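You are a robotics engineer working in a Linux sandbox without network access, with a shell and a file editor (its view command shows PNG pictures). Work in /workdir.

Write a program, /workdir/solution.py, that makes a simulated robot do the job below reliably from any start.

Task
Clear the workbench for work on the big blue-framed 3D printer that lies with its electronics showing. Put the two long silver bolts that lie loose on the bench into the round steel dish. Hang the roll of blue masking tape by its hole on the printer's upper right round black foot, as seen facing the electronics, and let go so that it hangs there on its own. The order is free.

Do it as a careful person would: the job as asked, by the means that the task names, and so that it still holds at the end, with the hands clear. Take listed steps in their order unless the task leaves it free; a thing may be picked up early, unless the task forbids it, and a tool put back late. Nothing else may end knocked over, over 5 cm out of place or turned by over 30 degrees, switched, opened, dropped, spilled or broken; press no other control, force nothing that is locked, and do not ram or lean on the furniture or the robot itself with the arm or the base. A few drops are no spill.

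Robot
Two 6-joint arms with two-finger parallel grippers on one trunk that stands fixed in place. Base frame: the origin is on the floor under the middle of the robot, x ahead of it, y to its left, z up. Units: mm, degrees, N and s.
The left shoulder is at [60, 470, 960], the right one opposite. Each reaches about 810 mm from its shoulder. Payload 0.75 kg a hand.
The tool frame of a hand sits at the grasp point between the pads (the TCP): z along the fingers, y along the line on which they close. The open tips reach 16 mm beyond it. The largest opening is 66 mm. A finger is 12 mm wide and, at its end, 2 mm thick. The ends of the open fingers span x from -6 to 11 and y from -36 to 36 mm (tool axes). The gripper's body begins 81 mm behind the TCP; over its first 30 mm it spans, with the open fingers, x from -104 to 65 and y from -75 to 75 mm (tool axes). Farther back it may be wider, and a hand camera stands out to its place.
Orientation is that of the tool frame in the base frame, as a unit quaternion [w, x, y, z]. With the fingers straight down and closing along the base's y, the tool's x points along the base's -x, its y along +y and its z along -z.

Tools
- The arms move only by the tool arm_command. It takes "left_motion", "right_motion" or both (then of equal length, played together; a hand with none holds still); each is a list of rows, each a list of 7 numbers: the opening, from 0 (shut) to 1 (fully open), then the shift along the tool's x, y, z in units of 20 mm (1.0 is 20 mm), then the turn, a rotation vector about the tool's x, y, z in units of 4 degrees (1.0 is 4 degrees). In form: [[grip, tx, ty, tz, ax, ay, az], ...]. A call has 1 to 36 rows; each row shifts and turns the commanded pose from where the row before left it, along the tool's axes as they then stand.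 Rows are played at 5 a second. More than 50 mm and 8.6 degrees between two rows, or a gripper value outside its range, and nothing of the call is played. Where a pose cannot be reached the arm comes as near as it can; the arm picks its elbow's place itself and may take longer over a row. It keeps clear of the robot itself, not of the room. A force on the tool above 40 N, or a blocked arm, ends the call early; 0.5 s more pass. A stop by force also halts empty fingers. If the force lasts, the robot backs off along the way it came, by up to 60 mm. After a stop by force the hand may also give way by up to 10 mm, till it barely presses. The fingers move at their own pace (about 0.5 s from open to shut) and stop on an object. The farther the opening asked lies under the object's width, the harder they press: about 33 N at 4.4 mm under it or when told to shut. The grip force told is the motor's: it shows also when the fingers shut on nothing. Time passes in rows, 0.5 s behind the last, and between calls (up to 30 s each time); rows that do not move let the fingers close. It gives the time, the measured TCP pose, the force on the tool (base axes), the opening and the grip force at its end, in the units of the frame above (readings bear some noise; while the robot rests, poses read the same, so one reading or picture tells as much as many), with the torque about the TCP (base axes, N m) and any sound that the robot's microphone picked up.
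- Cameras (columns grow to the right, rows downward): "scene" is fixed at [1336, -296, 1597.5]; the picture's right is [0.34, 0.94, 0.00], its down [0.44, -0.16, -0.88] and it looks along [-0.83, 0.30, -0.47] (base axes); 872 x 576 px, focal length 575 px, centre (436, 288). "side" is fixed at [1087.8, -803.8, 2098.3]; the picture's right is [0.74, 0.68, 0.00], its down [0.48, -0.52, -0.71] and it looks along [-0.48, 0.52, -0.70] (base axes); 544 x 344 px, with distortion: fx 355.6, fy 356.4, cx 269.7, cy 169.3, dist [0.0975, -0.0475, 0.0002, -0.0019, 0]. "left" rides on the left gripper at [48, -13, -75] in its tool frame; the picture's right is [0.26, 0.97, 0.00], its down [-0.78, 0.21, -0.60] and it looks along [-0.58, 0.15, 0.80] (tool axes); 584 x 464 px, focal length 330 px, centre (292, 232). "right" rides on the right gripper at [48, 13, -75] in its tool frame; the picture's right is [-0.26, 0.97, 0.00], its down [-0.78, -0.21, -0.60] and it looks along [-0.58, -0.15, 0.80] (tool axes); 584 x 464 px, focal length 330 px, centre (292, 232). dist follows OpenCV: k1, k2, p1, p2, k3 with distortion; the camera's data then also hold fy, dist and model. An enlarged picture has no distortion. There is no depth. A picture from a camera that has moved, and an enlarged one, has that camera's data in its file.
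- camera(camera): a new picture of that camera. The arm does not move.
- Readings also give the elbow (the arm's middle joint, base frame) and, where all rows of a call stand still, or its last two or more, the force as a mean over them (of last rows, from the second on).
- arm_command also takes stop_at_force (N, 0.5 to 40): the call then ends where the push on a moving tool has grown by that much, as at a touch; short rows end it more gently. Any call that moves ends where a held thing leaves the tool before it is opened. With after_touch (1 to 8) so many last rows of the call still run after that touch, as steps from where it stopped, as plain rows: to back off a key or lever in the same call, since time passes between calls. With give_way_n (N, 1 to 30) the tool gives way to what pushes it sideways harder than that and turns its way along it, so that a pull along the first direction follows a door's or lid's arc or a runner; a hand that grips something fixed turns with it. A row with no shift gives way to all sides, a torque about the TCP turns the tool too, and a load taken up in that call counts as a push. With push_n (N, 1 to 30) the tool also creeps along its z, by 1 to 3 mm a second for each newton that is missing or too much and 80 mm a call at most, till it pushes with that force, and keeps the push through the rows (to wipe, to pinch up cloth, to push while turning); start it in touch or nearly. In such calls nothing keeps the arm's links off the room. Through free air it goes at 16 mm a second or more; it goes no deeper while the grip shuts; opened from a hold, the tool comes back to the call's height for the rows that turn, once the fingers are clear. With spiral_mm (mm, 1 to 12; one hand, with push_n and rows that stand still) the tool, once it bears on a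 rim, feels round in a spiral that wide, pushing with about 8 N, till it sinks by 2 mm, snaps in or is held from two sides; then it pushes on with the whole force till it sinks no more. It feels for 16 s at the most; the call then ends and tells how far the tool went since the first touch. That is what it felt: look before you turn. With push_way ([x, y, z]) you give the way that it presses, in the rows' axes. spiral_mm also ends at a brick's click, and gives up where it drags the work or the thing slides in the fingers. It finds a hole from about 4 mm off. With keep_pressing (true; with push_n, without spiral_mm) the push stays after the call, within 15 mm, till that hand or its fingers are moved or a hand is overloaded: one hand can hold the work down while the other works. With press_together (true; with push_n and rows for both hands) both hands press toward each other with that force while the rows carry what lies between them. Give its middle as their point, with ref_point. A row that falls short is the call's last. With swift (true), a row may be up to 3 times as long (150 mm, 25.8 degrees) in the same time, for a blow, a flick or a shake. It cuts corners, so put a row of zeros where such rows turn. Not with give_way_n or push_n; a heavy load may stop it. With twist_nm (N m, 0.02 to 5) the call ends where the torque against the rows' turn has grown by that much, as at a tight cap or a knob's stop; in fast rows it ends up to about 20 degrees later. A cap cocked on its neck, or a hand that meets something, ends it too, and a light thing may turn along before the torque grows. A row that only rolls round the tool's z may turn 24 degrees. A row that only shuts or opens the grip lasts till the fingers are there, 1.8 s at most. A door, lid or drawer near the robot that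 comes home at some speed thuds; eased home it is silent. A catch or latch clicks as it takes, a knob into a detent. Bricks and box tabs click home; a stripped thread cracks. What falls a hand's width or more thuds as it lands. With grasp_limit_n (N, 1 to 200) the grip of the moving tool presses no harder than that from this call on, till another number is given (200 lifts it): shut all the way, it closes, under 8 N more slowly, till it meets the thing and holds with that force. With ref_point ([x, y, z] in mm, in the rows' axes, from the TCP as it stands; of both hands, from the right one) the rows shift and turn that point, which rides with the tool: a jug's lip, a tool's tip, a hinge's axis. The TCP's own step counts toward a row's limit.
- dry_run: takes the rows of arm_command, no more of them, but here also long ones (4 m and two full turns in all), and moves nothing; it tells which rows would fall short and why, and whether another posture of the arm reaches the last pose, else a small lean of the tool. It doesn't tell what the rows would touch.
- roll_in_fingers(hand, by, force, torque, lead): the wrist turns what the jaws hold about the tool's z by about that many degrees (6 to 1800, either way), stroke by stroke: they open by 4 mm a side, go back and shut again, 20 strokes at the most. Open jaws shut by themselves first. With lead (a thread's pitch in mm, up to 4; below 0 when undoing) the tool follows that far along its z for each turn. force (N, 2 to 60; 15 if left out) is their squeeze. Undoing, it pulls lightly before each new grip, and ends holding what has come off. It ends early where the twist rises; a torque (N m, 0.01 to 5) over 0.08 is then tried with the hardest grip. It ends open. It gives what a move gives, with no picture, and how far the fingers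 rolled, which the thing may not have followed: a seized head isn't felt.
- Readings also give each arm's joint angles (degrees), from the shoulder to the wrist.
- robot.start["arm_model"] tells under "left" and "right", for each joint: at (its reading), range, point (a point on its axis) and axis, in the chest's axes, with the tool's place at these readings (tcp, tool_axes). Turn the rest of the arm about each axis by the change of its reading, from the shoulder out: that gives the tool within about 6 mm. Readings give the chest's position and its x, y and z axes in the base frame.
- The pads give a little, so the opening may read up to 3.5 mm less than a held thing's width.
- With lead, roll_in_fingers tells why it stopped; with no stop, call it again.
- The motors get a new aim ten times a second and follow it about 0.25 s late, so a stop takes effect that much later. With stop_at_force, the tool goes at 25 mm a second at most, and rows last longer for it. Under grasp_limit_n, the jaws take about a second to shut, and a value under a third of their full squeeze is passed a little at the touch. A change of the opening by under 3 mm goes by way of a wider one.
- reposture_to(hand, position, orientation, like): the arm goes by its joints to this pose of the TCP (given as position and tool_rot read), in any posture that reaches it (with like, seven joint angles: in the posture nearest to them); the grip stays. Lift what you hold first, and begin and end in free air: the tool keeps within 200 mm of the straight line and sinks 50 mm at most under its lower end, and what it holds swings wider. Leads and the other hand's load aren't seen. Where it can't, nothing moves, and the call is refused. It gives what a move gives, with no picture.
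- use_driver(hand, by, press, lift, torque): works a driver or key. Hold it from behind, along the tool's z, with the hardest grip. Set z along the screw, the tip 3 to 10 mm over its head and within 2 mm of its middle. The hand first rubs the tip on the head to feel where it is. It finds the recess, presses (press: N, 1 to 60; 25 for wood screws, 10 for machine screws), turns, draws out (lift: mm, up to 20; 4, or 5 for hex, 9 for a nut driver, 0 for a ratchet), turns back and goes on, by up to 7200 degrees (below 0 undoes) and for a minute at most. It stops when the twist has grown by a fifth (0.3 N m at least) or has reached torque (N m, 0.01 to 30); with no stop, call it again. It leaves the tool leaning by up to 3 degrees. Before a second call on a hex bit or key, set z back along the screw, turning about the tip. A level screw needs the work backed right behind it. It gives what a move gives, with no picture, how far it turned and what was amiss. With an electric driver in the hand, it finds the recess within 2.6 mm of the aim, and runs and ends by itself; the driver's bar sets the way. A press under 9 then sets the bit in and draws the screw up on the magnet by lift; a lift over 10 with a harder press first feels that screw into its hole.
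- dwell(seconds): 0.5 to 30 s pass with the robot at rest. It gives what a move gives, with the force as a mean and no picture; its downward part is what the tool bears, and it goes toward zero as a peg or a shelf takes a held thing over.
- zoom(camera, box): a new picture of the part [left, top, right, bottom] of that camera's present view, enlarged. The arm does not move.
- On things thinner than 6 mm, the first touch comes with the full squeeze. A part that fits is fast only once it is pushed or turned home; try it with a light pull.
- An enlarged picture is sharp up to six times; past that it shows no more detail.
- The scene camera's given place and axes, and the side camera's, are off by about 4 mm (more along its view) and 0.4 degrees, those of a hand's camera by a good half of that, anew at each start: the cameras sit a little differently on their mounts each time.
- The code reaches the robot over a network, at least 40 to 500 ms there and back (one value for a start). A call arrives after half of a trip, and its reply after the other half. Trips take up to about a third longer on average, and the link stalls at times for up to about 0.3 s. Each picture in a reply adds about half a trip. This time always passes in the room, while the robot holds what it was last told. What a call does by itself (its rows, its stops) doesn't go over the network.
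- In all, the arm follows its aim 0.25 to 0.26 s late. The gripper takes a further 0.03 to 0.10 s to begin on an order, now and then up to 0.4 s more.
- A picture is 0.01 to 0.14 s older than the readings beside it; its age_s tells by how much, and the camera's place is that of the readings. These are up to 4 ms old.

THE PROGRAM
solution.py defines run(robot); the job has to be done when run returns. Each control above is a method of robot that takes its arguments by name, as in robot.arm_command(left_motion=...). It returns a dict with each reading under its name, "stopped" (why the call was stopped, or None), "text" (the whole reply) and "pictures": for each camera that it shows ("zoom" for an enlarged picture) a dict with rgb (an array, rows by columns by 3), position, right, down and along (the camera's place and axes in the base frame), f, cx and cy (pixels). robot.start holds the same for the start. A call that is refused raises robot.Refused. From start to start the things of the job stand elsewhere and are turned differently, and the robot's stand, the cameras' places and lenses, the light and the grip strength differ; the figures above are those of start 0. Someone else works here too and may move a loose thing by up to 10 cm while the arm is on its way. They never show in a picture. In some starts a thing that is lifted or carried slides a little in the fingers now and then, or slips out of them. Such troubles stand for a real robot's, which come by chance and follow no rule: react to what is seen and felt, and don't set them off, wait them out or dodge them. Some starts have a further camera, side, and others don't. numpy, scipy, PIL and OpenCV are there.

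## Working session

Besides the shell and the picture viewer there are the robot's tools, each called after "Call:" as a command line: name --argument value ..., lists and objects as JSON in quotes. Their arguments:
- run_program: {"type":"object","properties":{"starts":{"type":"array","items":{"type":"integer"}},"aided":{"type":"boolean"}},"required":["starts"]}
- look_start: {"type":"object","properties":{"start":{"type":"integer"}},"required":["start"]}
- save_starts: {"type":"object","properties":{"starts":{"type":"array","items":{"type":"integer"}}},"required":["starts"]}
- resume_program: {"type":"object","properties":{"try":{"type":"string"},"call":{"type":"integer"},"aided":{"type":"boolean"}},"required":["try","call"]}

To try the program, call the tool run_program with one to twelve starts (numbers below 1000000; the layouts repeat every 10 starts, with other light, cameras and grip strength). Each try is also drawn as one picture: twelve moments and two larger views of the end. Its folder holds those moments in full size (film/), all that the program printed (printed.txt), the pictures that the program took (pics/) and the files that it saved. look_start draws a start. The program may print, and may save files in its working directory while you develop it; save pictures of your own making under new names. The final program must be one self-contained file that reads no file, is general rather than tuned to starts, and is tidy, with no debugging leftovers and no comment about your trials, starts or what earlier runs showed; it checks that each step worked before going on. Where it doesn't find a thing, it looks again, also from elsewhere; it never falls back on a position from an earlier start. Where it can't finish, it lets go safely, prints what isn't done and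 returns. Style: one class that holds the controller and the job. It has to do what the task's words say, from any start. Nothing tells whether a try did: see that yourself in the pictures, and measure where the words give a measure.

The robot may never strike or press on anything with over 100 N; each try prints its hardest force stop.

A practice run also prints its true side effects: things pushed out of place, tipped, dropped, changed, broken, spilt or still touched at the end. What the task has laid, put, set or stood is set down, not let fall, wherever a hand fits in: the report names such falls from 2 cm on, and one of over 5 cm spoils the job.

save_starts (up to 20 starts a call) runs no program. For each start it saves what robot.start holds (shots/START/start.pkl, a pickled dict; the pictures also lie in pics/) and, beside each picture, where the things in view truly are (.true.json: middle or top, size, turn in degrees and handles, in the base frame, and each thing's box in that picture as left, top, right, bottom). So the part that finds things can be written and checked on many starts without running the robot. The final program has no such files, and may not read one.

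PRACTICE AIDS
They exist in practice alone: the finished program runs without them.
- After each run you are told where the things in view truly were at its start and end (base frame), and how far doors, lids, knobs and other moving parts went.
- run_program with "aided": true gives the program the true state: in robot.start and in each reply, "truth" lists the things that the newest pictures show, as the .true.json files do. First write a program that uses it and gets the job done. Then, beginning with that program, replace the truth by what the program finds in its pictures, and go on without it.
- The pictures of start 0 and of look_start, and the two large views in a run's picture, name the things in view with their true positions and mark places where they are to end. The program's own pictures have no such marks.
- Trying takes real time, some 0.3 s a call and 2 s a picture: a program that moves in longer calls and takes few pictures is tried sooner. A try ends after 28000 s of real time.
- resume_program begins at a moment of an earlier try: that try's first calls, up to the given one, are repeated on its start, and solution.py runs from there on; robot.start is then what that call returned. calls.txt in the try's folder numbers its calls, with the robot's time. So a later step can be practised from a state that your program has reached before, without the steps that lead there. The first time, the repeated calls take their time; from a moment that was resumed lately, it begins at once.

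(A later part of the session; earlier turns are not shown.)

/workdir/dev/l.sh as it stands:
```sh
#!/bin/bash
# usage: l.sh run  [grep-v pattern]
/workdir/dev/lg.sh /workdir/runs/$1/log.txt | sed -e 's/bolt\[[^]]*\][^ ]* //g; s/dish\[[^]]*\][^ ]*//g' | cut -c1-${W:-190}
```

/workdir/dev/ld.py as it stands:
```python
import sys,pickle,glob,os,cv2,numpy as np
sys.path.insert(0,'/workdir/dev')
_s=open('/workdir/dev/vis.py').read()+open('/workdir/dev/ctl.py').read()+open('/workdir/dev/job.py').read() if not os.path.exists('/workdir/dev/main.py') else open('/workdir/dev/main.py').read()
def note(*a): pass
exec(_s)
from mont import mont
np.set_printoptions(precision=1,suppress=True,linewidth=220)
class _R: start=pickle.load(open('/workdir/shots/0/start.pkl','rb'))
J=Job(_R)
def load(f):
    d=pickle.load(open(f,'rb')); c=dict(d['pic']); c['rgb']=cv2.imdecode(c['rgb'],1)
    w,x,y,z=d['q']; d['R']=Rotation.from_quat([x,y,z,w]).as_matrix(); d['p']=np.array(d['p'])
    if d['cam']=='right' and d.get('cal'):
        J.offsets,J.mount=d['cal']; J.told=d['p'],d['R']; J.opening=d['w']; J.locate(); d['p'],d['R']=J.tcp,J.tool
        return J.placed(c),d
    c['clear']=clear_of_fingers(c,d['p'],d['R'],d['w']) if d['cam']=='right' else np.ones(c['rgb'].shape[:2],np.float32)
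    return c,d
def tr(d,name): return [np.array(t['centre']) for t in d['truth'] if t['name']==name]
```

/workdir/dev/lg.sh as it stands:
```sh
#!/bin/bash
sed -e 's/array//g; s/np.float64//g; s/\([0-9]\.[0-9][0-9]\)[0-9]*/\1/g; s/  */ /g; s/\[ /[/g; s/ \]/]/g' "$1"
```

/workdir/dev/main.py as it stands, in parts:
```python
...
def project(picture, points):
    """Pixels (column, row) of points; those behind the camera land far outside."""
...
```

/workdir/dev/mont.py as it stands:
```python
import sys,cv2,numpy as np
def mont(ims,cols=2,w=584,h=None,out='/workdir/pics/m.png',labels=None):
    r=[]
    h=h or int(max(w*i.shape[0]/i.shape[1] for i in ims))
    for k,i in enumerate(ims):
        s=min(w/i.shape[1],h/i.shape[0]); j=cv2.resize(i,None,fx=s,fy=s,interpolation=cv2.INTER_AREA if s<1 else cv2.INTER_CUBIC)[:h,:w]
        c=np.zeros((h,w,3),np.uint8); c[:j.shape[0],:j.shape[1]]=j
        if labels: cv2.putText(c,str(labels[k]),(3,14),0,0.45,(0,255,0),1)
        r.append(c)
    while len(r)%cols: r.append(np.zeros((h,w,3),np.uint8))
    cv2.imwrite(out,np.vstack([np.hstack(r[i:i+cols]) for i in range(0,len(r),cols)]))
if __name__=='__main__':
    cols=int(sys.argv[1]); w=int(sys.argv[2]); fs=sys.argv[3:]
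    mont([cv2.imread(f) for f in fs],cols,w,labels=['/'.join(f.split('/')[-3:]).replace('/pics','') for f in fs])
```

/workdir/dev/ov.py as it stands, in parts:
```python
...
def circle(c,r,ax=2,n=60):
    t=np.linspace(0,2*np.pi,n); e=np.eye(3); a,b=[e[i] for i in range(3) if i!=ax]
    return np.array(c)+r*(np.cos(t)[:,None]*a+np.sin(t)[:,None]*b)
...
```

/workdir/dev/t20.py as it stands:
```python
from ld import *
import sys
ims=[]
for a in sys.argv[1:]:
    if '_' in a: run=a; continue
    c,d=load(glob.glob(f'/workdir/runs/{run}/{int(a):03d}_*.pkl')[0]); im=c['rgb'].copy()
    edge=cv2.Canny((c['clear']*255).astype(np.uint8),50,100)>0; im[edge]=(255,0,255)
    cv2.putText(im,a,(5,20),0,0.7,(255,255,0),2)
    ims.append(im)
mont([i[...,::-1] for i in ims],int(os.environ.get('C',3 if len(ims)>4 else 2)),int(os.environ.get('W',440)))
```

Call:
run_program --starts '[204,206,208,209,201,203,205,207]' --aided true

```text
start 204: the program ran to its end; ended at 271 s after 126 calls; force stops 0; side effects: none; picture: runs/014_start204/film.png
truly, at the start (base frame, mm): 40 mm M5 bolt middle [420.0, -283.0, 849.0], turned 86.0 degrees; bolt dish middle [610.0, -230.0, 866.0], turned -90.0 degrees; 40 mm M5 bolt middle [458.0, -166.0, 849.0], turned -132.0 degrees; masking tape middle [570.0, -50.0, 857.0], turned -90.0 degrees; rubber foot middle [288.0, 558.0, 1281.0], turned -90.0 degrees; jumper bag middle [393.0, 733.0, 848.0], turned -90.0 degrees; precision screwdriver middle [471.0, 685.0, 853.0], turned -39.0 degrees; hex driver middle [527.0, 742.0, 856.0], turned 10.0 degrees; hex driver middle [652.0, 775.0, 855.0], turned -4.0 degrees
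truly, at the end (base frame, mm): 40 mm M5 bolt middle [610.0, -268.0, 863.0], turned -1.0 degrees; bolt dish middle [610.0, -231.0, 866.0], turned -90.0 degrees; 40 mm M5 bolt middle [649.0, -234.0, 862.0], turned -91.0 degrees; masking tape middle [287.0, 141.0, 1262.0], turned -94.0 degrees; rubber foot middle [288.0, 558.0, 1281.0], turned -90.0 degrees; jumper bag middle [393.0, 733.0, 848.0], turned -90.0 degrees; precision screwdriver middle [471.0, 685.0, 853.0], turned -39.0 degrees; hex driver middle [527.0, 742.0, 856.0], turned 10.0 degrees; hex driver middle [652.0, 775.0, 855.0], turned -4.0 degrees
truly, parts that move: belt end turns from 0 (shut) to 85 (open) degrees: -0 at the start, -0 to -0 on the way, -0 at the end; belt end turns from 0 (shut) to 85 (open) degrees: -0 at the start, -0 to -0 on the way, -0 at the end; belt end turns from 0 (shut) to 85 (open) degrees: -0 at the start, -0 to -0 on the way, -0 at the end; tweezers leg turns from 0 (shut) to 4 (open) degrees: -0 at the start, -0 to -0 on the way, -0 at the end; upper right motor pulley turns from 0 (shut) to 360 (open) degrees: -0 at the start, -0 to -0 on the way, -0 at the end; printer power switch turns from -11 (shut) to 11 (open) degrees: -11 at the start, -11 to -11 on the way, -11 at the end; bit case lid turns from 0 (shut) to 163 (open) degrees: 163 at the start, 163 to 163 on the way, 163 at the end; print head slides from -160 (shut) to 110 (open) mm: 0 at the start, 0 to 0 on the way, 0 at the end
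Done: both bolts lie in the dish and the tape hangs on the foot.

start 206: the program ran to its end; ended at 361 s after 157 calls; force stops 0; side effects: none; picture: runs/014_start206/film.png
truly, at the start (base frame, mm): 40 mm M5 bolt middle [514.0, -337.0, 849.0], turned -112.0 degrees; bolt dish middle [610.0, -230.0, 866.0], turned -90.0 degrees; 40 mm M5 bolt middle [368.0, -238.0, 849.0], turned 3.0 degrees; masking tape middle [570.0, -50.0, 857.0], turned -90.0 degrees; belt end middle [519.0, 626.0, 1266.0], turned to 0.0 degrees (shut 0.0, open 85.0); jumper bag middle [393.0, 733.0, 848.0], turned -90.0 degrees; belt end middle [519.0, 635.0, 909.0], turned to 0.0 degrees (shut 0.0, open 85.0); precision screwdriver middle [471.0, 685.0, 853.0], turned -39.0 degrees; hex driver middle [527.0, 742.0, 856.0], turned 10.0 degrees; hex driver middle [652.0, 775.0, 855.0], turned -4.0 degrees; stepper driver middle [334.0, 396.0, 1139.0], turned -90.0 degrees; stepper driver middle [334.0, 396.0, 1123.0], turned -90.0 degrees; stepper driver middle [334.0, 396.0, 1108.0], turned -90.0 degrees; stepper driver middle [334.0, 396.0, 1092.0], turned -90.0 degrees; stepper driver middle [334.0, 396.0, 1077.0], turned -90.0 degrees; stepper driver middle [334.0, 396.0, 1062.0], turned -90.0 degrees
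truly, at the end (base frame, mm): 40 mm M5 bolt middle [645.0, -240.0, 863.0], turned -91.0 degrees; bolt dish middle [609.0, -231.0, 866.0], turned -90.0 degrees; 40 mm M5 bolt middle [611.0, -267.0, 863.0], turned -1.0 degrees; masking tape middle [287.0, 141.0, 1262.0], turned -94.0 degrees; belt end middle [519.0, 626.0, 1266.0], turned to 0.0 degrees (shut 0.0, open 85.0); jumper bag middle [393.0, 733.0, 848.0], turned -90.0 degrees; belt end middle [519.0, 635.0, 909.0], turned to 0.0 degrees (shut 0.0, open 85.0); precision screwdriver middle [471.0, 685.0, 853.0], turned -39.0 degrees; hex driver middle [527.0, 742.0, 856.0], turned 10.0 degrees; hex driver middle [652.0, 775.0, 855.0], turned -4.0 degrees; stepper driver middle [334.0, 396.0, 1139.0], turned -90.0 degrees; stepper driver middle [334.0, 396.0, 1123.0], turned -90.0 degrees; stepper driver middle [334.0, 396.0, 1108.0], turned -90.0 degrees; stepper driver middle [334.0, 396.0, 1092.0], turned -90.0 degrees; stepper driver middle [334.0, 396.0, 1077.0], turned -90.0 degrees; stepper driver middle [334.0, 396.0, 1062.0], turned -90.0 degrees
truly, parts that move: belt end turns from 0 (shut) to 85 (open) degrees: 0 at the start, 0 to 0 on the way, 0 at the end; belt end turns from 0 (shut) to 85 (open) degrees: 0 at the start, 0 to 0 on the way, 0 at the end; belt end turns from 0 (shut) to 85 (open) degrees: -0 at the start, -0 to -0 on the way, -0 at the end; belt end turns from 0 (shut) to 85 (open) degrees: 0 at the start, 0 to 0 on the way, 0 at the end; belt end turns from 0 (shut) to 85 (open) degrees: -0 at the start, -0 to -0 on the way, -0 at the end; wireless antenna turns from 0 (shut) to 90 (open) degrees: 0 at the start, 0 to 0 on the way, 0 at the end; upper right motor pulley turns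 from 0 (shut) to 360 (open) degrees: -0 at the start, -0 to -0 on the way, -0 at the end; printer power switch turns from -11 (shut) to 11 (open) degrees: -11 at the start, -11 to -11 on the way, -11 at the end
Interrupted: stopped in row 9 (right hand): the held thing left the tool; the commanded pose is now the measured one
Done: both bolts lie in the dish and the tape hangs on the foot.

start 208: the program ran to its end; ended at 263 s after 121 calls; force stops 0; side effects: none; picture: runs/014_start208/film.png
truly, at the start (base frame, mm): 40 mm M5 bolt middle [490.0, -424.0, 849.0], turned -52.0 degrees; bolt dish middle [610.0, -230.0, 866.0], turned -90.0 degrees; 40 mm M5 bolt middle [407.0, -138.0, 849.0], turned 116.0 degrees; masking tape middle [570.0, -50.0, 857.0], turned -90.0 degrees; jumper bag middle [393.0, 733.0, 848.0], turned -90.0 degrees; precision screwdriver middle [471.0, 685.0, 853.0], turned -39.0 degrees; hex driver middle [527.0, 742.0, 856.0], turned 10.0 degrees; hex driver middle [652.0, 775.0, 855.0], turned -4.0 degrees
truly, at the end (base frame, mm): 40 mm M5 bolt middle [618.0, -268.0, 863.0], turned 10.0 degrees; bolt dish middle [610.0, -230.0, 866.0], turned -90.0 degrees; 40 mm M5 bolt middle [645.0, -233.0, 863.0], turned 90.0 degrees; masking tape middle [285.0, 141.0, 1261.0], turned -95.0 degrees; jumper bag middle [393.0, 733.0, 848.0], turned -90.0 degrees; precision screwdriver middle [471.0, 685.0, 853.0], turned -39.0 degrees; hex driver middle [527.0, 742.0, 856.0], turned 10.0 degrees; hex driver middle [652.0, 775.0, 855.0], turned -4.0 degrees
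truly, parts that move: belt end turns from 0 (shut) to 85 (open) degrees: -0 at the start, -0 to -0 on the way, -0 at the end; belt end turns from 0 (shut) to 85 (open) degrees: -0 at the start, -0 to -0 on the way, -0 at the end; belt end turns from 0 (shut) to 85 (open) degrees: -0 at the start, -0 to -0 on the way, -0 at the end; tweezers leg turns from 0 (shut) to 4 (open) degrees: -0 at the start, -0 to -0 on the way, -0 at the end; upper right motor pulley turns from 0 (shut) to 360 (open) degrees: -0 at the start, -0 to -0 on the way, -0 at the end; printer power switch turns from -11 (shut) to 11 (open) degrees: -11 at the start, -11 to -11 on the way, -11 at the end; bit case lid turns from 0 (shut) to 163 (open) degrees: 163 at the start, 163 to 163 on the way, 163 at the end; print head slides from -160 (shut) to 110 (open) mm: 0 at the start, 0 to 0 on the way, 0 at the end
Done: both bolts lie in the dish and the tape hangs on the foot.

start 209: the program ran to its end; ended at 257 s after 127 calls; force stops 0; side effects: none; picture: runs/014_start209/film.png
truly, at the start (base frame, mm): 40 mm M5 bolt middle [544.0, -355.0, 849.0], turned 175.0 degrees; bolt dish middle [610.0, -230.0, 866.0], turned -90.0 degrees; 40 mm M5 bolt middle [517.0, -309.0, 849.0], turned 65.0 degrees; masking tape middle [570.0, -50.0, 857.0], turned -90.0 degrees; belt end middle [519.0, 626.0, 1266.0], turned to 0.0 degrees (shut 0.0, open 85.0); jumper bag middle [393.0, 733.0, 848.0], turned -90.0 degrees; belt end middle [519.0, 635.0, 909.0], turned to 0.0 degrees (shut 0.0, open 85.0); precision screwdriver middle [471.0, 685.0, 853.0], turned -39.0 degrees; hex driver middle [527.0, 742.0, 856.0], turned 10.0 degrees; hex driver middle [652.0,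 775.0, 855.0], turned -4.0 degrees
truly, at the end (base frame, mm): 40 mm M5 bolt middle [648.0, -233.0, 862.0], turned -93.0 degrees; bolt dish middle [610.0, -230.0, 866.0], turned -90.0 degrees; 40 mm M5 bolt middle [617.0, -264.0, 863.0], turned 11.0 degrees; masking tape middle [287.0, 141.0, 1262.0], turned -95.0 degrees; belt end middle [519.0, 626.0, 1266.0], turned to 0.0 degrees (shut 0.0, open 85.0); jumper bag middle [393.0, 733.0, 848.0], turned -90.0 degrees; belt end middle [519.0, 635.0, 909.0], turned to 0.0 degrees (shut 0.0, open 85.0); precision screwdriver middle [471.0, 685.0, 853.0], turned -39.0 degrees; hex driver middle [527.0, 742.0, 856.0], turned 10.0 degrees; hex driver middle [652.0, 775.0, 855.0], turned -4.0 degrees
truly, parts that move: belt end turns from 0 (shut) to 85 (open) degrees: 0 at the start, 0 to 0 on the way, 0 at the end; belt end turns from 0 (shut) to 85 (open) degrees: 0 at the start, 0 to 0 on the way, 0 at the end; belt end turns from 0 (shut) to 85 (open) degrees: -0 at the start, -0 to -0 on the way, -0 at the end; belt end turns from 0 (shut) to 85 (open) degrees: 0 at the start, 0 to 0 on the way, 0 at the end; belt end turns from 0 (shut) to 85 (open) degrees: -0 at the start, -0 to -0 on the way, -0 at the end; upper right motor pulley turns from 0 (shut) to 360 (open) degrees: -0 at the start, -0 to -0 on the way, -0 at the end; printer power switch turns from -11 (shut) to 11 (open) degrees: -11 at the start, -11 to -11 on the way, -11 at the end; tweezers leg turns from 0 (shut) to 4 (open) degrees: -0 at the start, -0 to -0 on the way, -0 at the end
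Done: both bolts lie in the dish and the tape hangs on the foot.

start 201: the program ran to its end; ended at 249 s after 127 calls; force stops 0; side effects: none; picture: runs/014_start201/film.png
truly, at the start (base frame, mm): 40 mm M5 bolt middle [456.0, -329.0, 849.0], turned 104.0 degrees; bolt dish middle [610.0, -230.0, 866.0], turned -90.0 degrees; 40 mm M5 bolt middle [443.0, -224.0, 849.0], turned -67.0 degrees; masking tape middle [570.0, -50.0, 857.0], turned -90.0 degrees; rubber foot middle [288.0, 558.0, 1281.0], turned -90.0 degrees; jumper bag middle [393.0, 733.0, 848.0], turned -90.0 degrees; belt end middle [519.0, 635.0, 909.0], turned to 0.0 degrees (shut 0.0, open 85.0); precision screwdriver middle [471.0, 685.0, 853.0], turned -39.0 degrees; hex driver middle [527.0, 742.0, 856.0], turned 10.0 degrees; rubber foot middle [288.0, 558.0, 868.0], turned -90.0 degrees; stepper driver middle [334.0, 396.0, 1139.0], turned -90.0 degrees; hex driver middle [652.0, 775.0, 855.0], turned -4.0 degrees; stepper driver middle [334.0, 396.0, 1123.0], turned -90.0 degrees; stepper driver middle [334.0, 396.0, 1108.0], turned -90.0 degrees; stepper driver middle [334.0, 396.0, 1092.0], turned -90.0 degrees; stepper driver middle [334.0, 396.0, 1077.0], turned -90.0 degrees
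truly, at the end (base frame, mm): 40 mm M5 bolt middle [647.0, -230.0, 863.0], turned 90.0 degrees; bolt dish middle [610.0, -230.0, 866.0], turned -90.0 degrees; 40 mm M5 bolt middle [614.0, -268.0, 863.0], turned -173.0 degrees; masking tape middle [287.0, 141.0, 1262.0], turned -95.0 degrees; rubber foot middle [288.0, 558.0, 1281.0], turned -90.0 degrees; jumper bag middle [393.0, 733.0, 848.0], turned -90.0 degrees; belt end middle [519.0, 635.0, 909.0], turned to 0.0 degrees (shut 0.0, open 85.0); precision screwdriver middle [471.0, 685.0, 853.0], turned -39.0 degrees; hex driver middle [527.0, 742.0, 856.0], turned 10.0 degrees; rubber foot middle [288.0, 558.0, 868.0], turned -90.0 degrees; hex driver middle [652.0, 775.0, 855.0], turned -4.0 degrees; stepper driver middle [334.0, 396.0, 1139.0], turned -90.0 degrees; stepper driver middle [334.0, 396.0, 1123.0], turned -90.0 degrees; stepper driver middle [334.0, 396.0, 1108.0], turned -90.0 degrees; stepper driver middle [334.0, 396.0, 1092.0], turned -90.0 degrees; stepper driver middle [334.0, 396.0, 1077.0], turned -90.0 degrees
truly, parts that move: belt end turns from 0 (shut) to 85 (open) degrees: 0 at the start, 0 to 0 on the way, 0 at the end; belt end turns from 0 (shut) to 85 (open) degrees: -0 at the start, -0 to -0 on the way, -0 at the end; belt end turns from 0 (shut) to 85 (open) degrees: -0 at the start, -0 to -0 on the way, -0 at the end; belt end turns from 0 (shut) to 85 (open) degrees: 0 at the start, 0 to 0 on the way, 0 at the end; printer power switch turns from -11 (shut) to 11 (open) degrees: -11 at the start, -11 to -11 on the way, -11 at the end; upper right motor pulley turns from 0 (shut) to 360 (open) degrees: -0 at the start, -0 to -0 on the way, -0 at the end; tweezers leg turns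 from 0 (shut) to 4 (open) degrees: -0 at the start, -0 to -0 on the way, -0 at the end; bit case lid turns from 0 (shut) to 163 (open) degrees: 163 at the start, 163 to 163 on the way, 163 at the end
Done: both bolts lie in the dish and the tape hangs on the foot.

start 203: the program ran to its end; ended at 313 s after 139 calls; force stops 0; side effects: none; picture: runs/014_start203/film.png
truly, at the start (base frame, mm): 40 mm M5 bolt middle [539.0, -350.0, 849.0], turned 150.0 degrees; bolt dish middle [610.0, -230.0, 866.0], turned -90.0 degrees; 40 mm M5 bolt middle [401.0, -176.0, 849.0], turned -49.0 degrees; masking tape middle [570.0, -50.0, 857.0], turned -90.0 degrees; rubber foot middle [288.0, 558.0, 1281.0], turned -90.0 degrees; jumper bag middle [393.0, 733.0, 848.0], turned -90.0 degrees; precision screwdriver middle [471.0, 685.0, 853.0], turned -39.0 degrees; hex driver middle [527.0, 742.0, 856.0], turned 10.0 degrees; hex driver middle [652.0, 775.0, 855.0], turned -4.0 degrees
truly, at the end (base frame, mm): 40 mm M5 bolt middle [646.0, -234.0, 863.0], turned -90.0 degrees; bolt dish middle [610.0, -230.0, 866.0], turned -90.0 degrees; 40 mm M5 bolt middle [612.0, -267.0, 863.0], turned -1.0 degrees; masking tape middle [287.0, 142.0, 1262.0], turned -95.0 degrees; rubber foot middle [288.0, 558.0, 1281.0], turned -90.0 degrees; jumper bag middle [393.0, 733.0, 848.0], turned -90.0 degrees; precision screwdriver middle [471.0, 685.0, 853.0], turned -39.0 degrees; hex driver middle [527.0, 742.0, 856.0], turned 10.0 degrees; hex driver middle [652.0, 775.0, 855.0], turned -4.0 degrees
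truly, parts that move: belt end turns from 0 (shut) to 85 (open) degrees: -0 at the start, -0 to -0 on the way, -0 at the end; belt end turns from 0 (shut) to 85 (open) degrees: -0 at the start, -0 to -0 on the way, -0 at the end; belt end turns from 0 (shut) to 85 (open) degrees: -0 at the start, -0 to -0 on the way, -0 at the end; tweezers leg turns from 0 (shut) to 4 (open) degrees: -0 at the start, -0 to -0 on the way, -0 at the end; upper right motor pulley turns from 0 (shut) to 360 (open) degrees: -0 at the start, -0 to -0 on the way, -0 at the end; printer power switch turns from -11 (shut) to 11 (open) degrees: -11 at the start, -11 to -11 on the way, -11 at the end; bit case lid turns from 0 (shut) to 163 (open) degrees: 163 at the start, 163 to 163 on the way, 163 at the end; print head slides from -160 (shut) to 110 (open) mm: 0 at the start, 0 to 0 on the way, 0 at the end
Done: both bolts lie in the dish and the tape hangs on the foot.

start 205: the program ran to its end; ended at 315 s after 178 calls; force stops 0; side effects: none; picture: runs/014_start205/film.png
truly, at the start (base frame, mm): 40 mm M5 bolt middle [475.0, -329.0, 849.0], turned 76.0 degrees; bolt dish middle [660.0, -280.0, 866.0], turned -90.0 degrees; 40 mm M5 bolt middle [480.0, -294.0, 849.0], turned -140.0 degrees; masking tape middle [620.0, -100.0, 857.0], turned -90.0 degrees; belt end middle [571.0, 585.0, 909.0], turned to 0.0 degrees (shut 0.0, open 85.0); precision screwdriver middle [521.0, 635.0, 853.0], turned -39.0 degrees; jumper bag middle [443.0, 683.0, 848.0], turned -90.0 degrees; hex driver middle [577.0, 692.0, 856.0], turned 10.0 degrees; rubber foot middle [339.0, 509.0, 868.0], turned -90.0 degrees; hex driver middle [702.0, 725.0, 855.0], turned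 -4.0 degrees; stepper driver middle [385.0, 346.0, 1108.0], turned -90.0 degrees; rubber foot middle [339.0, 509.0, 1281.0], turned -90.0 degrees; 3D printer middle [581.0, 300.0, 1066.0], turned -90.0 degrees; wireless antenna middle [374.0, 293.0, 1028.0], turned to 0.0 degrees (shut 0.0, open 90.0); print head middle [589.0, 271.0, 975.0], slid to -0.0 (shut -160.0, open 110.0); hex driver middle [843.0, 680.0, 858.0], turned 50.0 degrees
truly, at the end (base frame, mm): 40 mm M5 bolt middle [664.0, -317.0, 862.0], turned 10.0 degrees; bolt dish middle [659.0, -280.0, 866.0], turned -90.0 degrees; 40 mm M5 bolt middle [697.0, -284.0, 863.0], turned -93.0 degrees; masking tape middle [337.0, 93.0, 1261.0], turned -97.0 degrees; belt end middle [571.0, 585.0, 909.0], turned to 0.0 degrees (shut 0.0, open 85.0); precision screwdriver middle [521.0, 635.0, 853.0], turned -39.0 degrees; jumper bag middle [443.0, 683.0, 848.0], turned -90.0 degrees; hex driver middle [577.0, 692.0, 856.0], turned 10.0 degrees; rubber foot middle [339.0, 509.0, 868.0], turned -90.0 degrees; hex driver middle [702.0, 725.0, 855.0], turned -4.0 degrees; stepper driver middle [385.0, 346.0, 1108.0], turned -90.0 degrees; rubber foot middle [339.0, 509.0, 1281.0], turned -90.0 degrees; 3D printer middle [581.0, 300.0, 1066.0], turned -90.0 degrees; wireless antenna middle [374.0, 293.0, 1028.0], turned to 0.0 degrees (shut 0.0, open 90.0); print head middle [589.0, 271.0, 975.0], slid to -0.0 (shut -160.0, open 110.0); hex driver middle [843.0, 680.0, 858.0], turned 50.0 degrees
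truly, parts that move: belt end turns from 0 (shut) to 85 (open) degrees: 0 at the start, 0 to 0 on the way, 0 at the end; wireless antenna turns from 0 (shut) to 90 (open) degrees: 0 at the start, 0 to 0 on the way, 0 at the end; print head slides from -160 (shut) to 110 (open) mm: -0 at the start, -0 to -0 on the way, -0 at the end; belt end turns from 0 (shut) to 85 (open) degrees: 0 at the start, 0 to 0 on the way, 0 at the end; belt end turns from 0 (shut) to 85 (open) degrees: -0 at the start, -0 to -0 on the way, -0 at the end; belt end turns from 0 (shut) to 85 (open) degrees: -0 at the start, -0 to -0 on the way, -0 at the end; printer power switch turns from -11 (shut) to 11 (open) degrees: -11 at the start, -11 to -11 on the way, -11 at the end; upper right motor pulley turns from 0 (shut) to 360 (open) degrees: -0 at the start, -0 to -0 on the way, -0 at the end
Done: both bolts lie in the dish and the tape hangs on the foot.

start 207: the program ran to its end; ended at 253 s after 137 calls; force stops 0; side effects: none; picture: runs/014_start207/film.png
truly, at the start (base frame, mm): 40 mm M5 bolt middle [487.0, -319.0, 849.0], turned 179.0 degrees; bolt dish middle [660.0, -180.0, 866.0], turned -90.0 degrees; 40 mm M5 bolt middle [450.0, -211.0, 849.0], turned 40.0 degrees; masking tape middle [620.0, 0.0, 857.0], turned -90.0 degrees; rubber foot middle [338.0, 608.0, 1281.0], turned -90.0 degrees; jumper bag middle [443.0, 783.0, 848.0], turned -90.0 degrees; belt end middle [569.0, 685.0, 909.0], turned to 0.0 degrees (shut 0.0, open 85.0); precision screwdriver middle [521.0, 735.0, 853.0], turned -39.0 degrees; hex driver middle [577.0, 792.0, 856.0], turned 10.0 degrees; 3D printer middle [581.0, 400.0, 1066.0], turned -90.0 degrees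; hex driver middle [702.0, 825.0, 855.0], turned -4.0 degrees
truly, at the end (base frame, mm): 40 mm M5 bolt middle [695.0, -182.0, 863.0], turned -89.0 degrees; bolt dish middle [660.0, -180.0, 866.0], turned -90.0 degrees; 40 mm M5 bolt middle [669.0, -214.0, 863.0], turned 23.0 degrees; masking tape middle [335.0, 193.0, 1261.0], turned -89.0 degrees; rubber foot middle [338.0, 608.0, 1281.0], turned -90.0 degrees; jumper bag middle [443.0, 783.0, 848.0], turned -90.0 degrees; belt end middle [569.0, 685.0, 909.0], turned to 0.0 degrees (shut 0.0, open 85.0); precision screwdriver middle [521.0, 735.0, 853.0], turned -39.0 degrees; hex driver middle [577.0, 792.0, 856.0], turned 10.0 degrees; 3D printer middle [581.0, 400.0, 1066.0], turned -90.0 degrees; hex driver middle [702.0, 825.0, 855.0], turned -4.0 degrees
truly, parts that move: belt end turns from 0 (shut) to 85 (open) degrees: 0 at the start, 0 to 0 on the way, 0 at the end; belt end turns from 0 (shut) to 85 (open) degrees: -0 at the start, -0 to -0 on the way, -0 at the end; belt end turns from 0 (shut) to 85 (open) degrees: -0 at the start, -0 to -0 on the way, -0 at the end; belt end turns from 0 (shut) to 85 (open) degrees: 0 at the start, 0 to 0 on the way, 0 at the end; printer power switch turns from -11 (shut) to 11 (open) degrees: -11 at the start, -11 to -11 on the way, -11 at the end; upper right motor pulley turns from 0 (shut) to 360 (open) degrees: -0 at the start, -0 to -0 on the way, -0 at the end; tweezers leg turns from 0 (shut) to 4 (open) degrees: -0 at the start, -0 to -0 on the way, -0 at the end; bit case lid turns from 0 (shut) to 163 (open) degrees: 163 at the start, 163 to 163 on the way, 163 at the end
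Done: both bolts lie in the dish and the tape hangs on the foot.
```

```bash
cd /workdir; dev/sm.py 014; grep -h -E "rod" runs/014_start*/log.txt | awk '{print $2}' | sort -n | tr '\n' ' '; grep -h "spot" runs/014*/log.txt; for r in runs/014*; do echo $r $(grep -o -E "tape\[[^]]*\]|bolt\[[^]]*\]|dish\[[^]]*\]" $r/log.txt | awk -F'[][, ]+' '{k=$1"_"int($2/8)"_"int($3/8)"_"int($4/8); if(!(k in s)){s[k]=1; printf "%s%s,%s,%s ",substr($1,1,1),$2,$3,$4}}'); done
```

```text
== 014_start201
  T[570,-50,857]/0 g(28 0 0 26 8 46) g(28 0 0 26 8 45) w6.1 place7.2 g(28 0 0 26 8 41) g(28 0 0 26 8 41) w5.3 place11.73 FOOT [293.3 138.2 1286.1] tape grasp 40.0 28 24 w18.9 h27 h25 askew 0 19.56 h27 h26 h26 off [1.6 0.1 -1.7] T[287,141,1262]/95 hung [3.8 -0.8 -3.] [-57.1 -0.5 -4.7] 0.62
== 014_start203
  T[570,-50,857]/0 cal [0.2 0.3 0.2 0.3 0.4] g(22 0 0 26 8 35) g(22 0 0 26 8 36) w5.5 place5.94 g(22 0 0 26 8 42) g(22 0 0 26 8 41) g(22 0 0 26 8 42) NOBOLT g(22 0 0 26 8 31) g(22 0 0 26 8 31) w5.9 place9.92 FOOT [287.8 138.3 1283.4] tape grasp 40.0 28 24 w18.5 h28 h27 askew 0 23.24 h28 h27 h27 off [2.3 -0. -0.7] T[287,142,1262]/95 hung [4.6 0.3 -2.2] [-57.1 0. -4.9] 0.55
== 014_start204
  T[570,-50,857]/0 cal [0.2 0.2 0.4 0.6 0.5] g(22 0 0 26 8 34) g(22 0 0 26 8 36) g(22 0 0 26 8 25) g(22 0 0 26 8 25) w5.8 place5.79 g(22 0 0 26 8 30) g(22 0 0 26 8 33) w5.9 place11.12 FOOT [287.3 140.1 1282.] tape grasp 40.0 28 24 w18.9 h28 h26 askew 0 21.67 h27 h27 h27 off [2.3 0.6 -1.3] T[287,141,1262]/95 hung [3.6 0.1 -2.3] [-57.1 0.1 -4.8] 0.46
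== 014_start205
  T[620,-100,857]/0 cal [0.4 0.3 0.5 0.7 0.6] g(16 0 0 26 8 27) g(16 0 -9 26 8 27) w6.6 place6.33 g(34 0 9 26 8 28) NOBOLT g(34 0 -9 26 8 29) NOBOLT g(34 0 9 26 8 29) NOBOLT g(34 0 9 26 8 29) NOBOLT g(28 0 0 26 8 33) g(28 0 0 26 8 33) w5.6 place6.94 FOOT [326.1 99.4 1279.7] tape grasp 38.8 28 20 w18.3 h28 h27 askew 0 31.46 h27 h27 h27 off [3.2 0.1 -1.2] T[337,93,1261]/95 hung [4.9 -0.5 -2.8] [-57.1 -0.1 -5.1] 0.63
== 014_start206
  T[570,-50,857]/0 cal [0.2 0.2 0.3 0.3 0.6] g(22 0 0 26 8 38) g(22 0 0 26 8 36) w4.8 TEXT stopped in row 9 right hand: the held thing left the tool; the commanded pose is now  STOP stopped in row 9 right hand: the held thing left the tool; the commanded pose is now  g(22 0 0 26 8 37) g(22 0 0 26 8 34) w6.2 place8.31 g(16 0 0 26 8 27) g(16 0 0 26 8 26) NOBOLT g(10 0 0 26 8 28) g(10 0 0 26 8 27) w5.6 place12.19 FOOT [281.6 138.7 1283.7] tape grasp 40.0 28 24 w18.7 h27 h25 askew 0 20.31 h24 h25 h23 off [2.7 -2.7 0.1] T[287,141,1262]/95 hung [4.7 -0.4 -2.3] [-57.1 -0.6 -4.4] 0.51
== 014_start207
  T[620,0,857]/0 cal [0.3 0.4 0.3 0.5 0.5] g(16 0 0 26 8 28) g(16 0 0 26 8 28) NOBOLT g(28 12 0 26 8 26) g(28 12 0 26 8 27) w5.0 place9.45 g(16 0 0 26 8 27) g(16 0 0 26 8 27) w5.7 place23.18 FOOT [330.7 192.6 1281.9] tape grasp 30.44 44 46 w19.4 h44 h42 askew 4 17.23 h42 h38 h37 off [0.4 0. -0.3] T[335,193,1261]/96 hung [3.1 0.2 -3.8] [-56.7 -4.9 -6.8] 0.67
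== 014_start208
  T[570,-50,857]/0 cal [0.3 0.4 0.5 0.4 0.8] g(22 0 0 26 8 39) g(22 0 0 26 8 40) w5.4 place7.41 g(22 0 0 26 8 37) g(22 0 0 26 8 36) w5.8 place10.3 FOOT [284.1 142.5 1282.5] tape grasp 39.4 28 26 w18.2 h26 h26 askew 0 20.6 h26 h23 h26 off [0.2 1. -0.7] T[285,141,1261]/95 hung [2.7 -0.2 -2.5] [-57.1 -0.8 -4.6] 0.58
== 014_start209
  T[570,-50,857]/0 cal [0.2 0.3 0.5 0.5 0.3] g(22 0 0 26 8 34) g(22 0 0 26 8 34) g(22 0 0 26 8 25) g(22 0 0 26 8 25) w5.0 place6.65 g(22 0 0 26 8 32) g(22 0 0 26 8 33) w5.5 place8.29 FOOT [285. 145.3 1280.3] tape grasp 39.4 28 26 w18.4 h27 h27 askew 0 20.87 h26 h27 h25 off [2.2 -0.3 -1.2] T[287,141,1262]/95 hung [4.3 -0.3 -2.5] [-57.1 -0.3 -5.] 0.56
0.56 0.56 0.59 0.62 0.62 0.63 0.68 0.69 0.7 0.71 0.73 0.74 0.74 0.76 0.77 0.78 0.8 0.8 0.82 0.82 0.84 0.86 0.86 0.86 0.86 0.86 0.87 0.87 0.88 0.88 0.88 0.88 0.89 0.89 0.89 0.89 0.9 0.9 0.91 0.91 0.94 0.96 0.97 0.97 0.98 0.99   spot [0. 0. 0.]
  spot [0. 0. 0.]
  spot [0. 0. 0.]
  spot [0. 0. 0.]
  spot [0. 0. 0.]
  spot [0. 0. 0.]
  spot [0. 0. 0.]
  spot [0. 0. 0.]
runs/014_start201 b456,-329,849 d610,-230,866 b443,-224,849 t570,-50,857 b610,-229,903 b647,-230,863 b614,-268,863 t562,-73,942 t233,128,1269 t258,144,1274 t275,141,1272 t284,142,1263
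runs/014_start203 b539,-350,849 d610,-230,866 b401,-176,849 t570,-50,857 b610,-233,906 b646,-234,863 b466,-150,849 b613,-229,906 b612,-267,863 t563,-73,940 t229,128,1273 t256,144,1269 t272,143,1273 t284,141,1262
runs/014_start204 b420,-283,849 d610,-230,866 b458,-166,849 t570,-50,857 b378,-244,849 b610,-235,907 b649,-235,862 b610,-232,899 b610,-268,863 t559,-75,942 t232,130,1272 t259,144,1269 t275,142,1270 t285,142,1262
runs/014_start205 b475,-329,849 d660,-280,866 b480,-294,849 t620,-100,857 b659,-286,905 b697,-285,863 b658,-280,902 b664,-317,862 t614,-124,942 t279,77,1275 t305,94,1274 t321,96,1272 t334,93,1262 t337,93,1261
runs/014_start206 b514,-337,849 d610,-230,866 b368,-238,849 t570,-50,857 b512,-333,849 b610,-234,905 b645,-239,863 b390,-332,849 b608,-232,897 b645,-240,863 b611,-267,863 t561,-74,941 t230,127,1270 t257,140,1274 t273,140,1274 t284,139,1263
runs/014_start207 b487,-319,849 d660,-180,866 b450,-211,849 t620,0,857 b429,-352,849 b659,-181,901 b695,-182,863 b657,-184,897 b669,-214,863 t606,-29,941 t282,182,1269 t307,195,1269 t325,197,1269 t331,194,1263
runs/014_start208 b490,-424,849 d610,-230,866 b407,-138,849 t570,-50,857 b608,-234,906 b645,-233,863 b611,-230,903 b618,-268,863 t562,-73,939 t230,130,1272 t258,144,1271 t273,144,1266 t282,142,1262
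runs/014_start209 b544,-355,849 d610,-230,866 b517,-309,849 t570,-50,857 b483,-375,849 b608,-235,905 b648,-233,862 b609,-230,901 b617,-264,863 t559,-73,939 t229,131,1269 t258,145,1270 t275,144,1269 t284,142,1263
```

```bash
cd /workdir; W=260 dev/l.sh 014_start205 | grep -E "search bolts|^ *bolts|pick_bolt|grasp" | head -40; W=200 dev/l.sh 014_start201 | grep -E "calibrate|  *tape|fit" | head -30
```

```text
 search bolts [(([474.9, -289.4, 848.4]), ([-0.7, -0.7, -0.]), 0.42), (([401.9, 43.6, 848.4]), ([-0., -1., 0.]), 0.25), (([477.9, -293.6, 848.4]), ([-0.2, -1. , 0.]), 0.22)]
 grasp 43.35 16 0 0 26 8 27.21 28
 pic 44 right camera pick_bolt  tape[620, -100, 857]/-90/0
 bolts [(([474.7, -325.6, 848.4]), ([-0.2, -1. , -0.]), 0.79), (([481.1, -288.5, 848.4]), ([-0.8, -0.6, -0.]), 0.63)]
 grasp 39.46 16 0 -9 26 8 27.95 28
 pic 46 right camera pick_bolt  tape[620, -100, 857]/-90/0
 bolts [(([480.6, -288.5, 848.4]), ([-0.8, -0.6, 0.]), 0.63)]
 search bolts [(([401.9, 44.8, 848.4]), ([-0., -1., 0.]), 0.24)]
 grasp 87.69 34 0 9 26 8 28.9 28
 pic 68 right camera pick_bolt  tape[620, -100, 857]/-90/0
 bolts []
 search bolts [(([401.9, 43.7, 848.4]), ([0., 1., 0.]), 0.26)]
 grasp 88.32 34 0 -9 26 8 29.31 28
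 pic 81 right camera pick_bolt  tape[620, -100, 857]/-90/0
 bolts []
 search bolts [(([401.9, 43.5, 848.4]), ([-0., -1., 0.]), 0.25)]
 grasp 88.24 34 0 9 26 8 29.24 28
 pic 94 right camera pick_bolt  tape[620, -100, 857]/-90/0
 bolts []
 search bolts [(([401.9, 43.6, 848.4]), ([-0., -1., -0.]), 0.26)]
 grasp 88.24 34 0 9 26 8 29.24 28
 pic 107 right camera pick_bolt  tape[620, -100, 857]/-90/0
 bolts []
 search bolts [(([401.9, 43.7, 848.4]), ([0., 1., 0.]), 0.25)]
 search bolts [(([476.9, -329.3, 848.4]), ([0.3, 1. , 0.]), 0.66)]
 grasp 75.39 28 0 0 26 8 33.99 28
 pic 126 right camera pick_bolt  tape[620, -100, 857]/-90/0
 bolts [(([474.8, -323.4, 848.4]), ([-0.3, -1. , 0.]), 0.76)]
 grasp 74.71 28 0 0 26 8 33.02 28
 pic 128 right camera pick_bolt  tape[620, -100, 857]/-90/0
 bolts [(([474.8, -322.9, 848.4]), ([0.3, 1. , 0.]), 0.75)]
 tape grasp 38.8 28 20
 pic 1 scene zoom search_printer  tape[570, -50, 857]/-90/0
 pic 3 scene zoom overviews  tape[570, -50, 857]/-90/0
 pic 4 scene zoom overviews  tape[570, -50, 857]/-90/0
 pic 5 scene zoom overviews  tape[570, -50, 857]/-90/0
 pic 6 scene zoom overviews  tape[570, -50, 857]/-90/0
 pic 7 scene zoom overviews  tape[570, -50, 857]/-90/0
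 pic 8 scene zoom overviews  tape[570, -50, 857]/-90/0
 pic 10 scene zoom overviews  tape[570, -50, 857]/-90/0
 pic 11 scene zoom overviews  tape[570, -50, 857]/-90/0
 pic 12 scene zoom overviews  tape[570, -50, 857]/-90/0
 pic 13 scene zoom overviews  tape[570, -50, 857]/-90/0
 pic 14 scene zoom overviews  tape[570, -50, 857]/-90/0
 pic 15 scene zoom overviews  tape[570, -50, 857]/-90/0
 pic 18 right camera calibrate  tape[570, -50, 857]/-90/0
 tape None
 pic 20 right camera calibrate  tape[570, -50, 857]/-90/0
 tape (([559.4, -39.4, 874.2]), ([4.5, -4.4, 57.]), 1.0)
 fit 1 [1.1 -0.1 -0.8 -4.4 -0.3 -2.9 -0.1 0. -0. -0. -0.3 0.1 571.7 -52.2] worst [0. 0. 0. 0.2 0.4]
 pic 22 right camera calibrate  tape[570, -50, 857]/-90/0
 tape (([582.1, -53.1, 872.8]), ([0.2, -0. , 57.3]), 0.87)
 fit 2 [1.4 -1.4 1.7 -4.5 -2.2 -2.9 -0.2 0. -0.1 0.7 1.2 -0.9 573.2 -52.7] worst [0.2 0. 0.1 0.3 0.6]
 pic 25 right camera calibrate  tape[570, -50, 857]/-90/0
 tape (([576.1, -55.6, 869.6]), ([-0.7, -0.5, 57.3]), 1.0)
 fit 3 [1.5 -1.1 1.2 -4.7 -2. -2.5 -0.2 0.1 -0.1 1.6 1.4 -1.5 574.4 -52.6] worst [0.4 0.4 0.5 0.4 0.5]
 pic 27 right camera calibrate  tape[570, -50, 857]/-90/0
 tape (([575.9, -53.8, 871.]), ([-0.4, -0.7, 57.3]), 0.99)
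 fit 4 [1.5 -0.6 0.7 -4.6 -1.9 -2.9 -0. 0.1 -0.1 2.1 1.2 -2.6 575.6 -51.5] worst [0.5 0.6 0.4 0.4 0.7]
 pic 29 right camera calibrate  tape[570, -50, 857]/-90/0
 tape (([574.6, -49.5, 871.]), ([-0.5, -0.5, 57.3]), 1.0)
 fit 5 [1.5 -0. 0.1 -4.6 -1.7 -2.6 -0. 0. -0. 2.5 1. -4.5 576.4 -50.8] worst [0.3 0.7 0.6 0.3 0.6]
```

```bash
cd /workdir; ls runs/014_start205/*.pkl | sed -n 22,42p | xargs -n1 basename | tr '\n' ' '; cat > dev/t27.py <<'EOF'
from ld import *
import ld
run=sys.argv[1]; ims=[]
for a in sys.argv[2:]:
    c,d=load(glob.glob(f'/workdir/runs/{run}/{int(a):03d}_*.pkl')[0]); im=c['rgb'].copy()
    for b in tr(d,'40 mm M5 bolt'): cv2.circle(im,tuple(int(v) for v in project(c,b)),40,(0,255,0),1)
    cv2.circle(im,tuple(int(v) for v in project(c,np.array([402,44,848.]))),30,(255,0,255),1)
    cv2.putText(im,a,(5,20),0,0.7,(255,255,0),2); ims.append(im)
mont([i[...,::-1] for i in ims],2,600)
EOF
cd dev; python3 t27.py 014_start205 60 61 62 68; cp ../pics/m.png ../pics/m1.png; python3 t20.py 014_start201 18 20
```

```text
034_right_inspect_dish.pkl 035_rightZ_inspect_dish.pkl 037_sceneZ_overviews.pkl 038_sceneZ_overviews.pkl 039_sceneZ_overviews.pkl 040_sceneZ_overviews.pkl 041_sceneZ_overviews.pkl 042_sceneZ_overviews.pkl 044_right_pick_bolt.pkl 046_right_pick_bolt.pkl 051_right_lay_bolt.pkl 057_right_inspect_dish.pkl 058_right_inspect_dish.pkl 059_rightZ_inspect_dish.pkl 061_sceneZ_overviews.pkl 062_sceneZ_overviews.pkl 063_sceneZ_overviews.pkl 064_sceneZ_overviews.pkl 065_sceneZ_overviews.pkl 066_sceneZ_overviews.pkl 068_right_pick_bolt.pkl Traceback (most recent call last):
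  File "/workdir/dev/t27.py", line 5, in <module>
    c,d=load(glob.glob(f'/workdir/runs/{run}/{int(a):03d}_*.pkl')[0]); im=c['rgb'].copy()
             ~~~~~~~~~~~~~~~~~~~~~~~~~~~~~~~~~~~~~~~~~~~~~~~~~~~~^^^
IndexError: list index out of range
```

```bash
cd /workdir/dev; python3 t27.py 014_start205 62 63 65 68; cp ../pics/m.png ../pics/m1.png; python3 t20.py 014_start201 18 20
```

```text
(no output)
```

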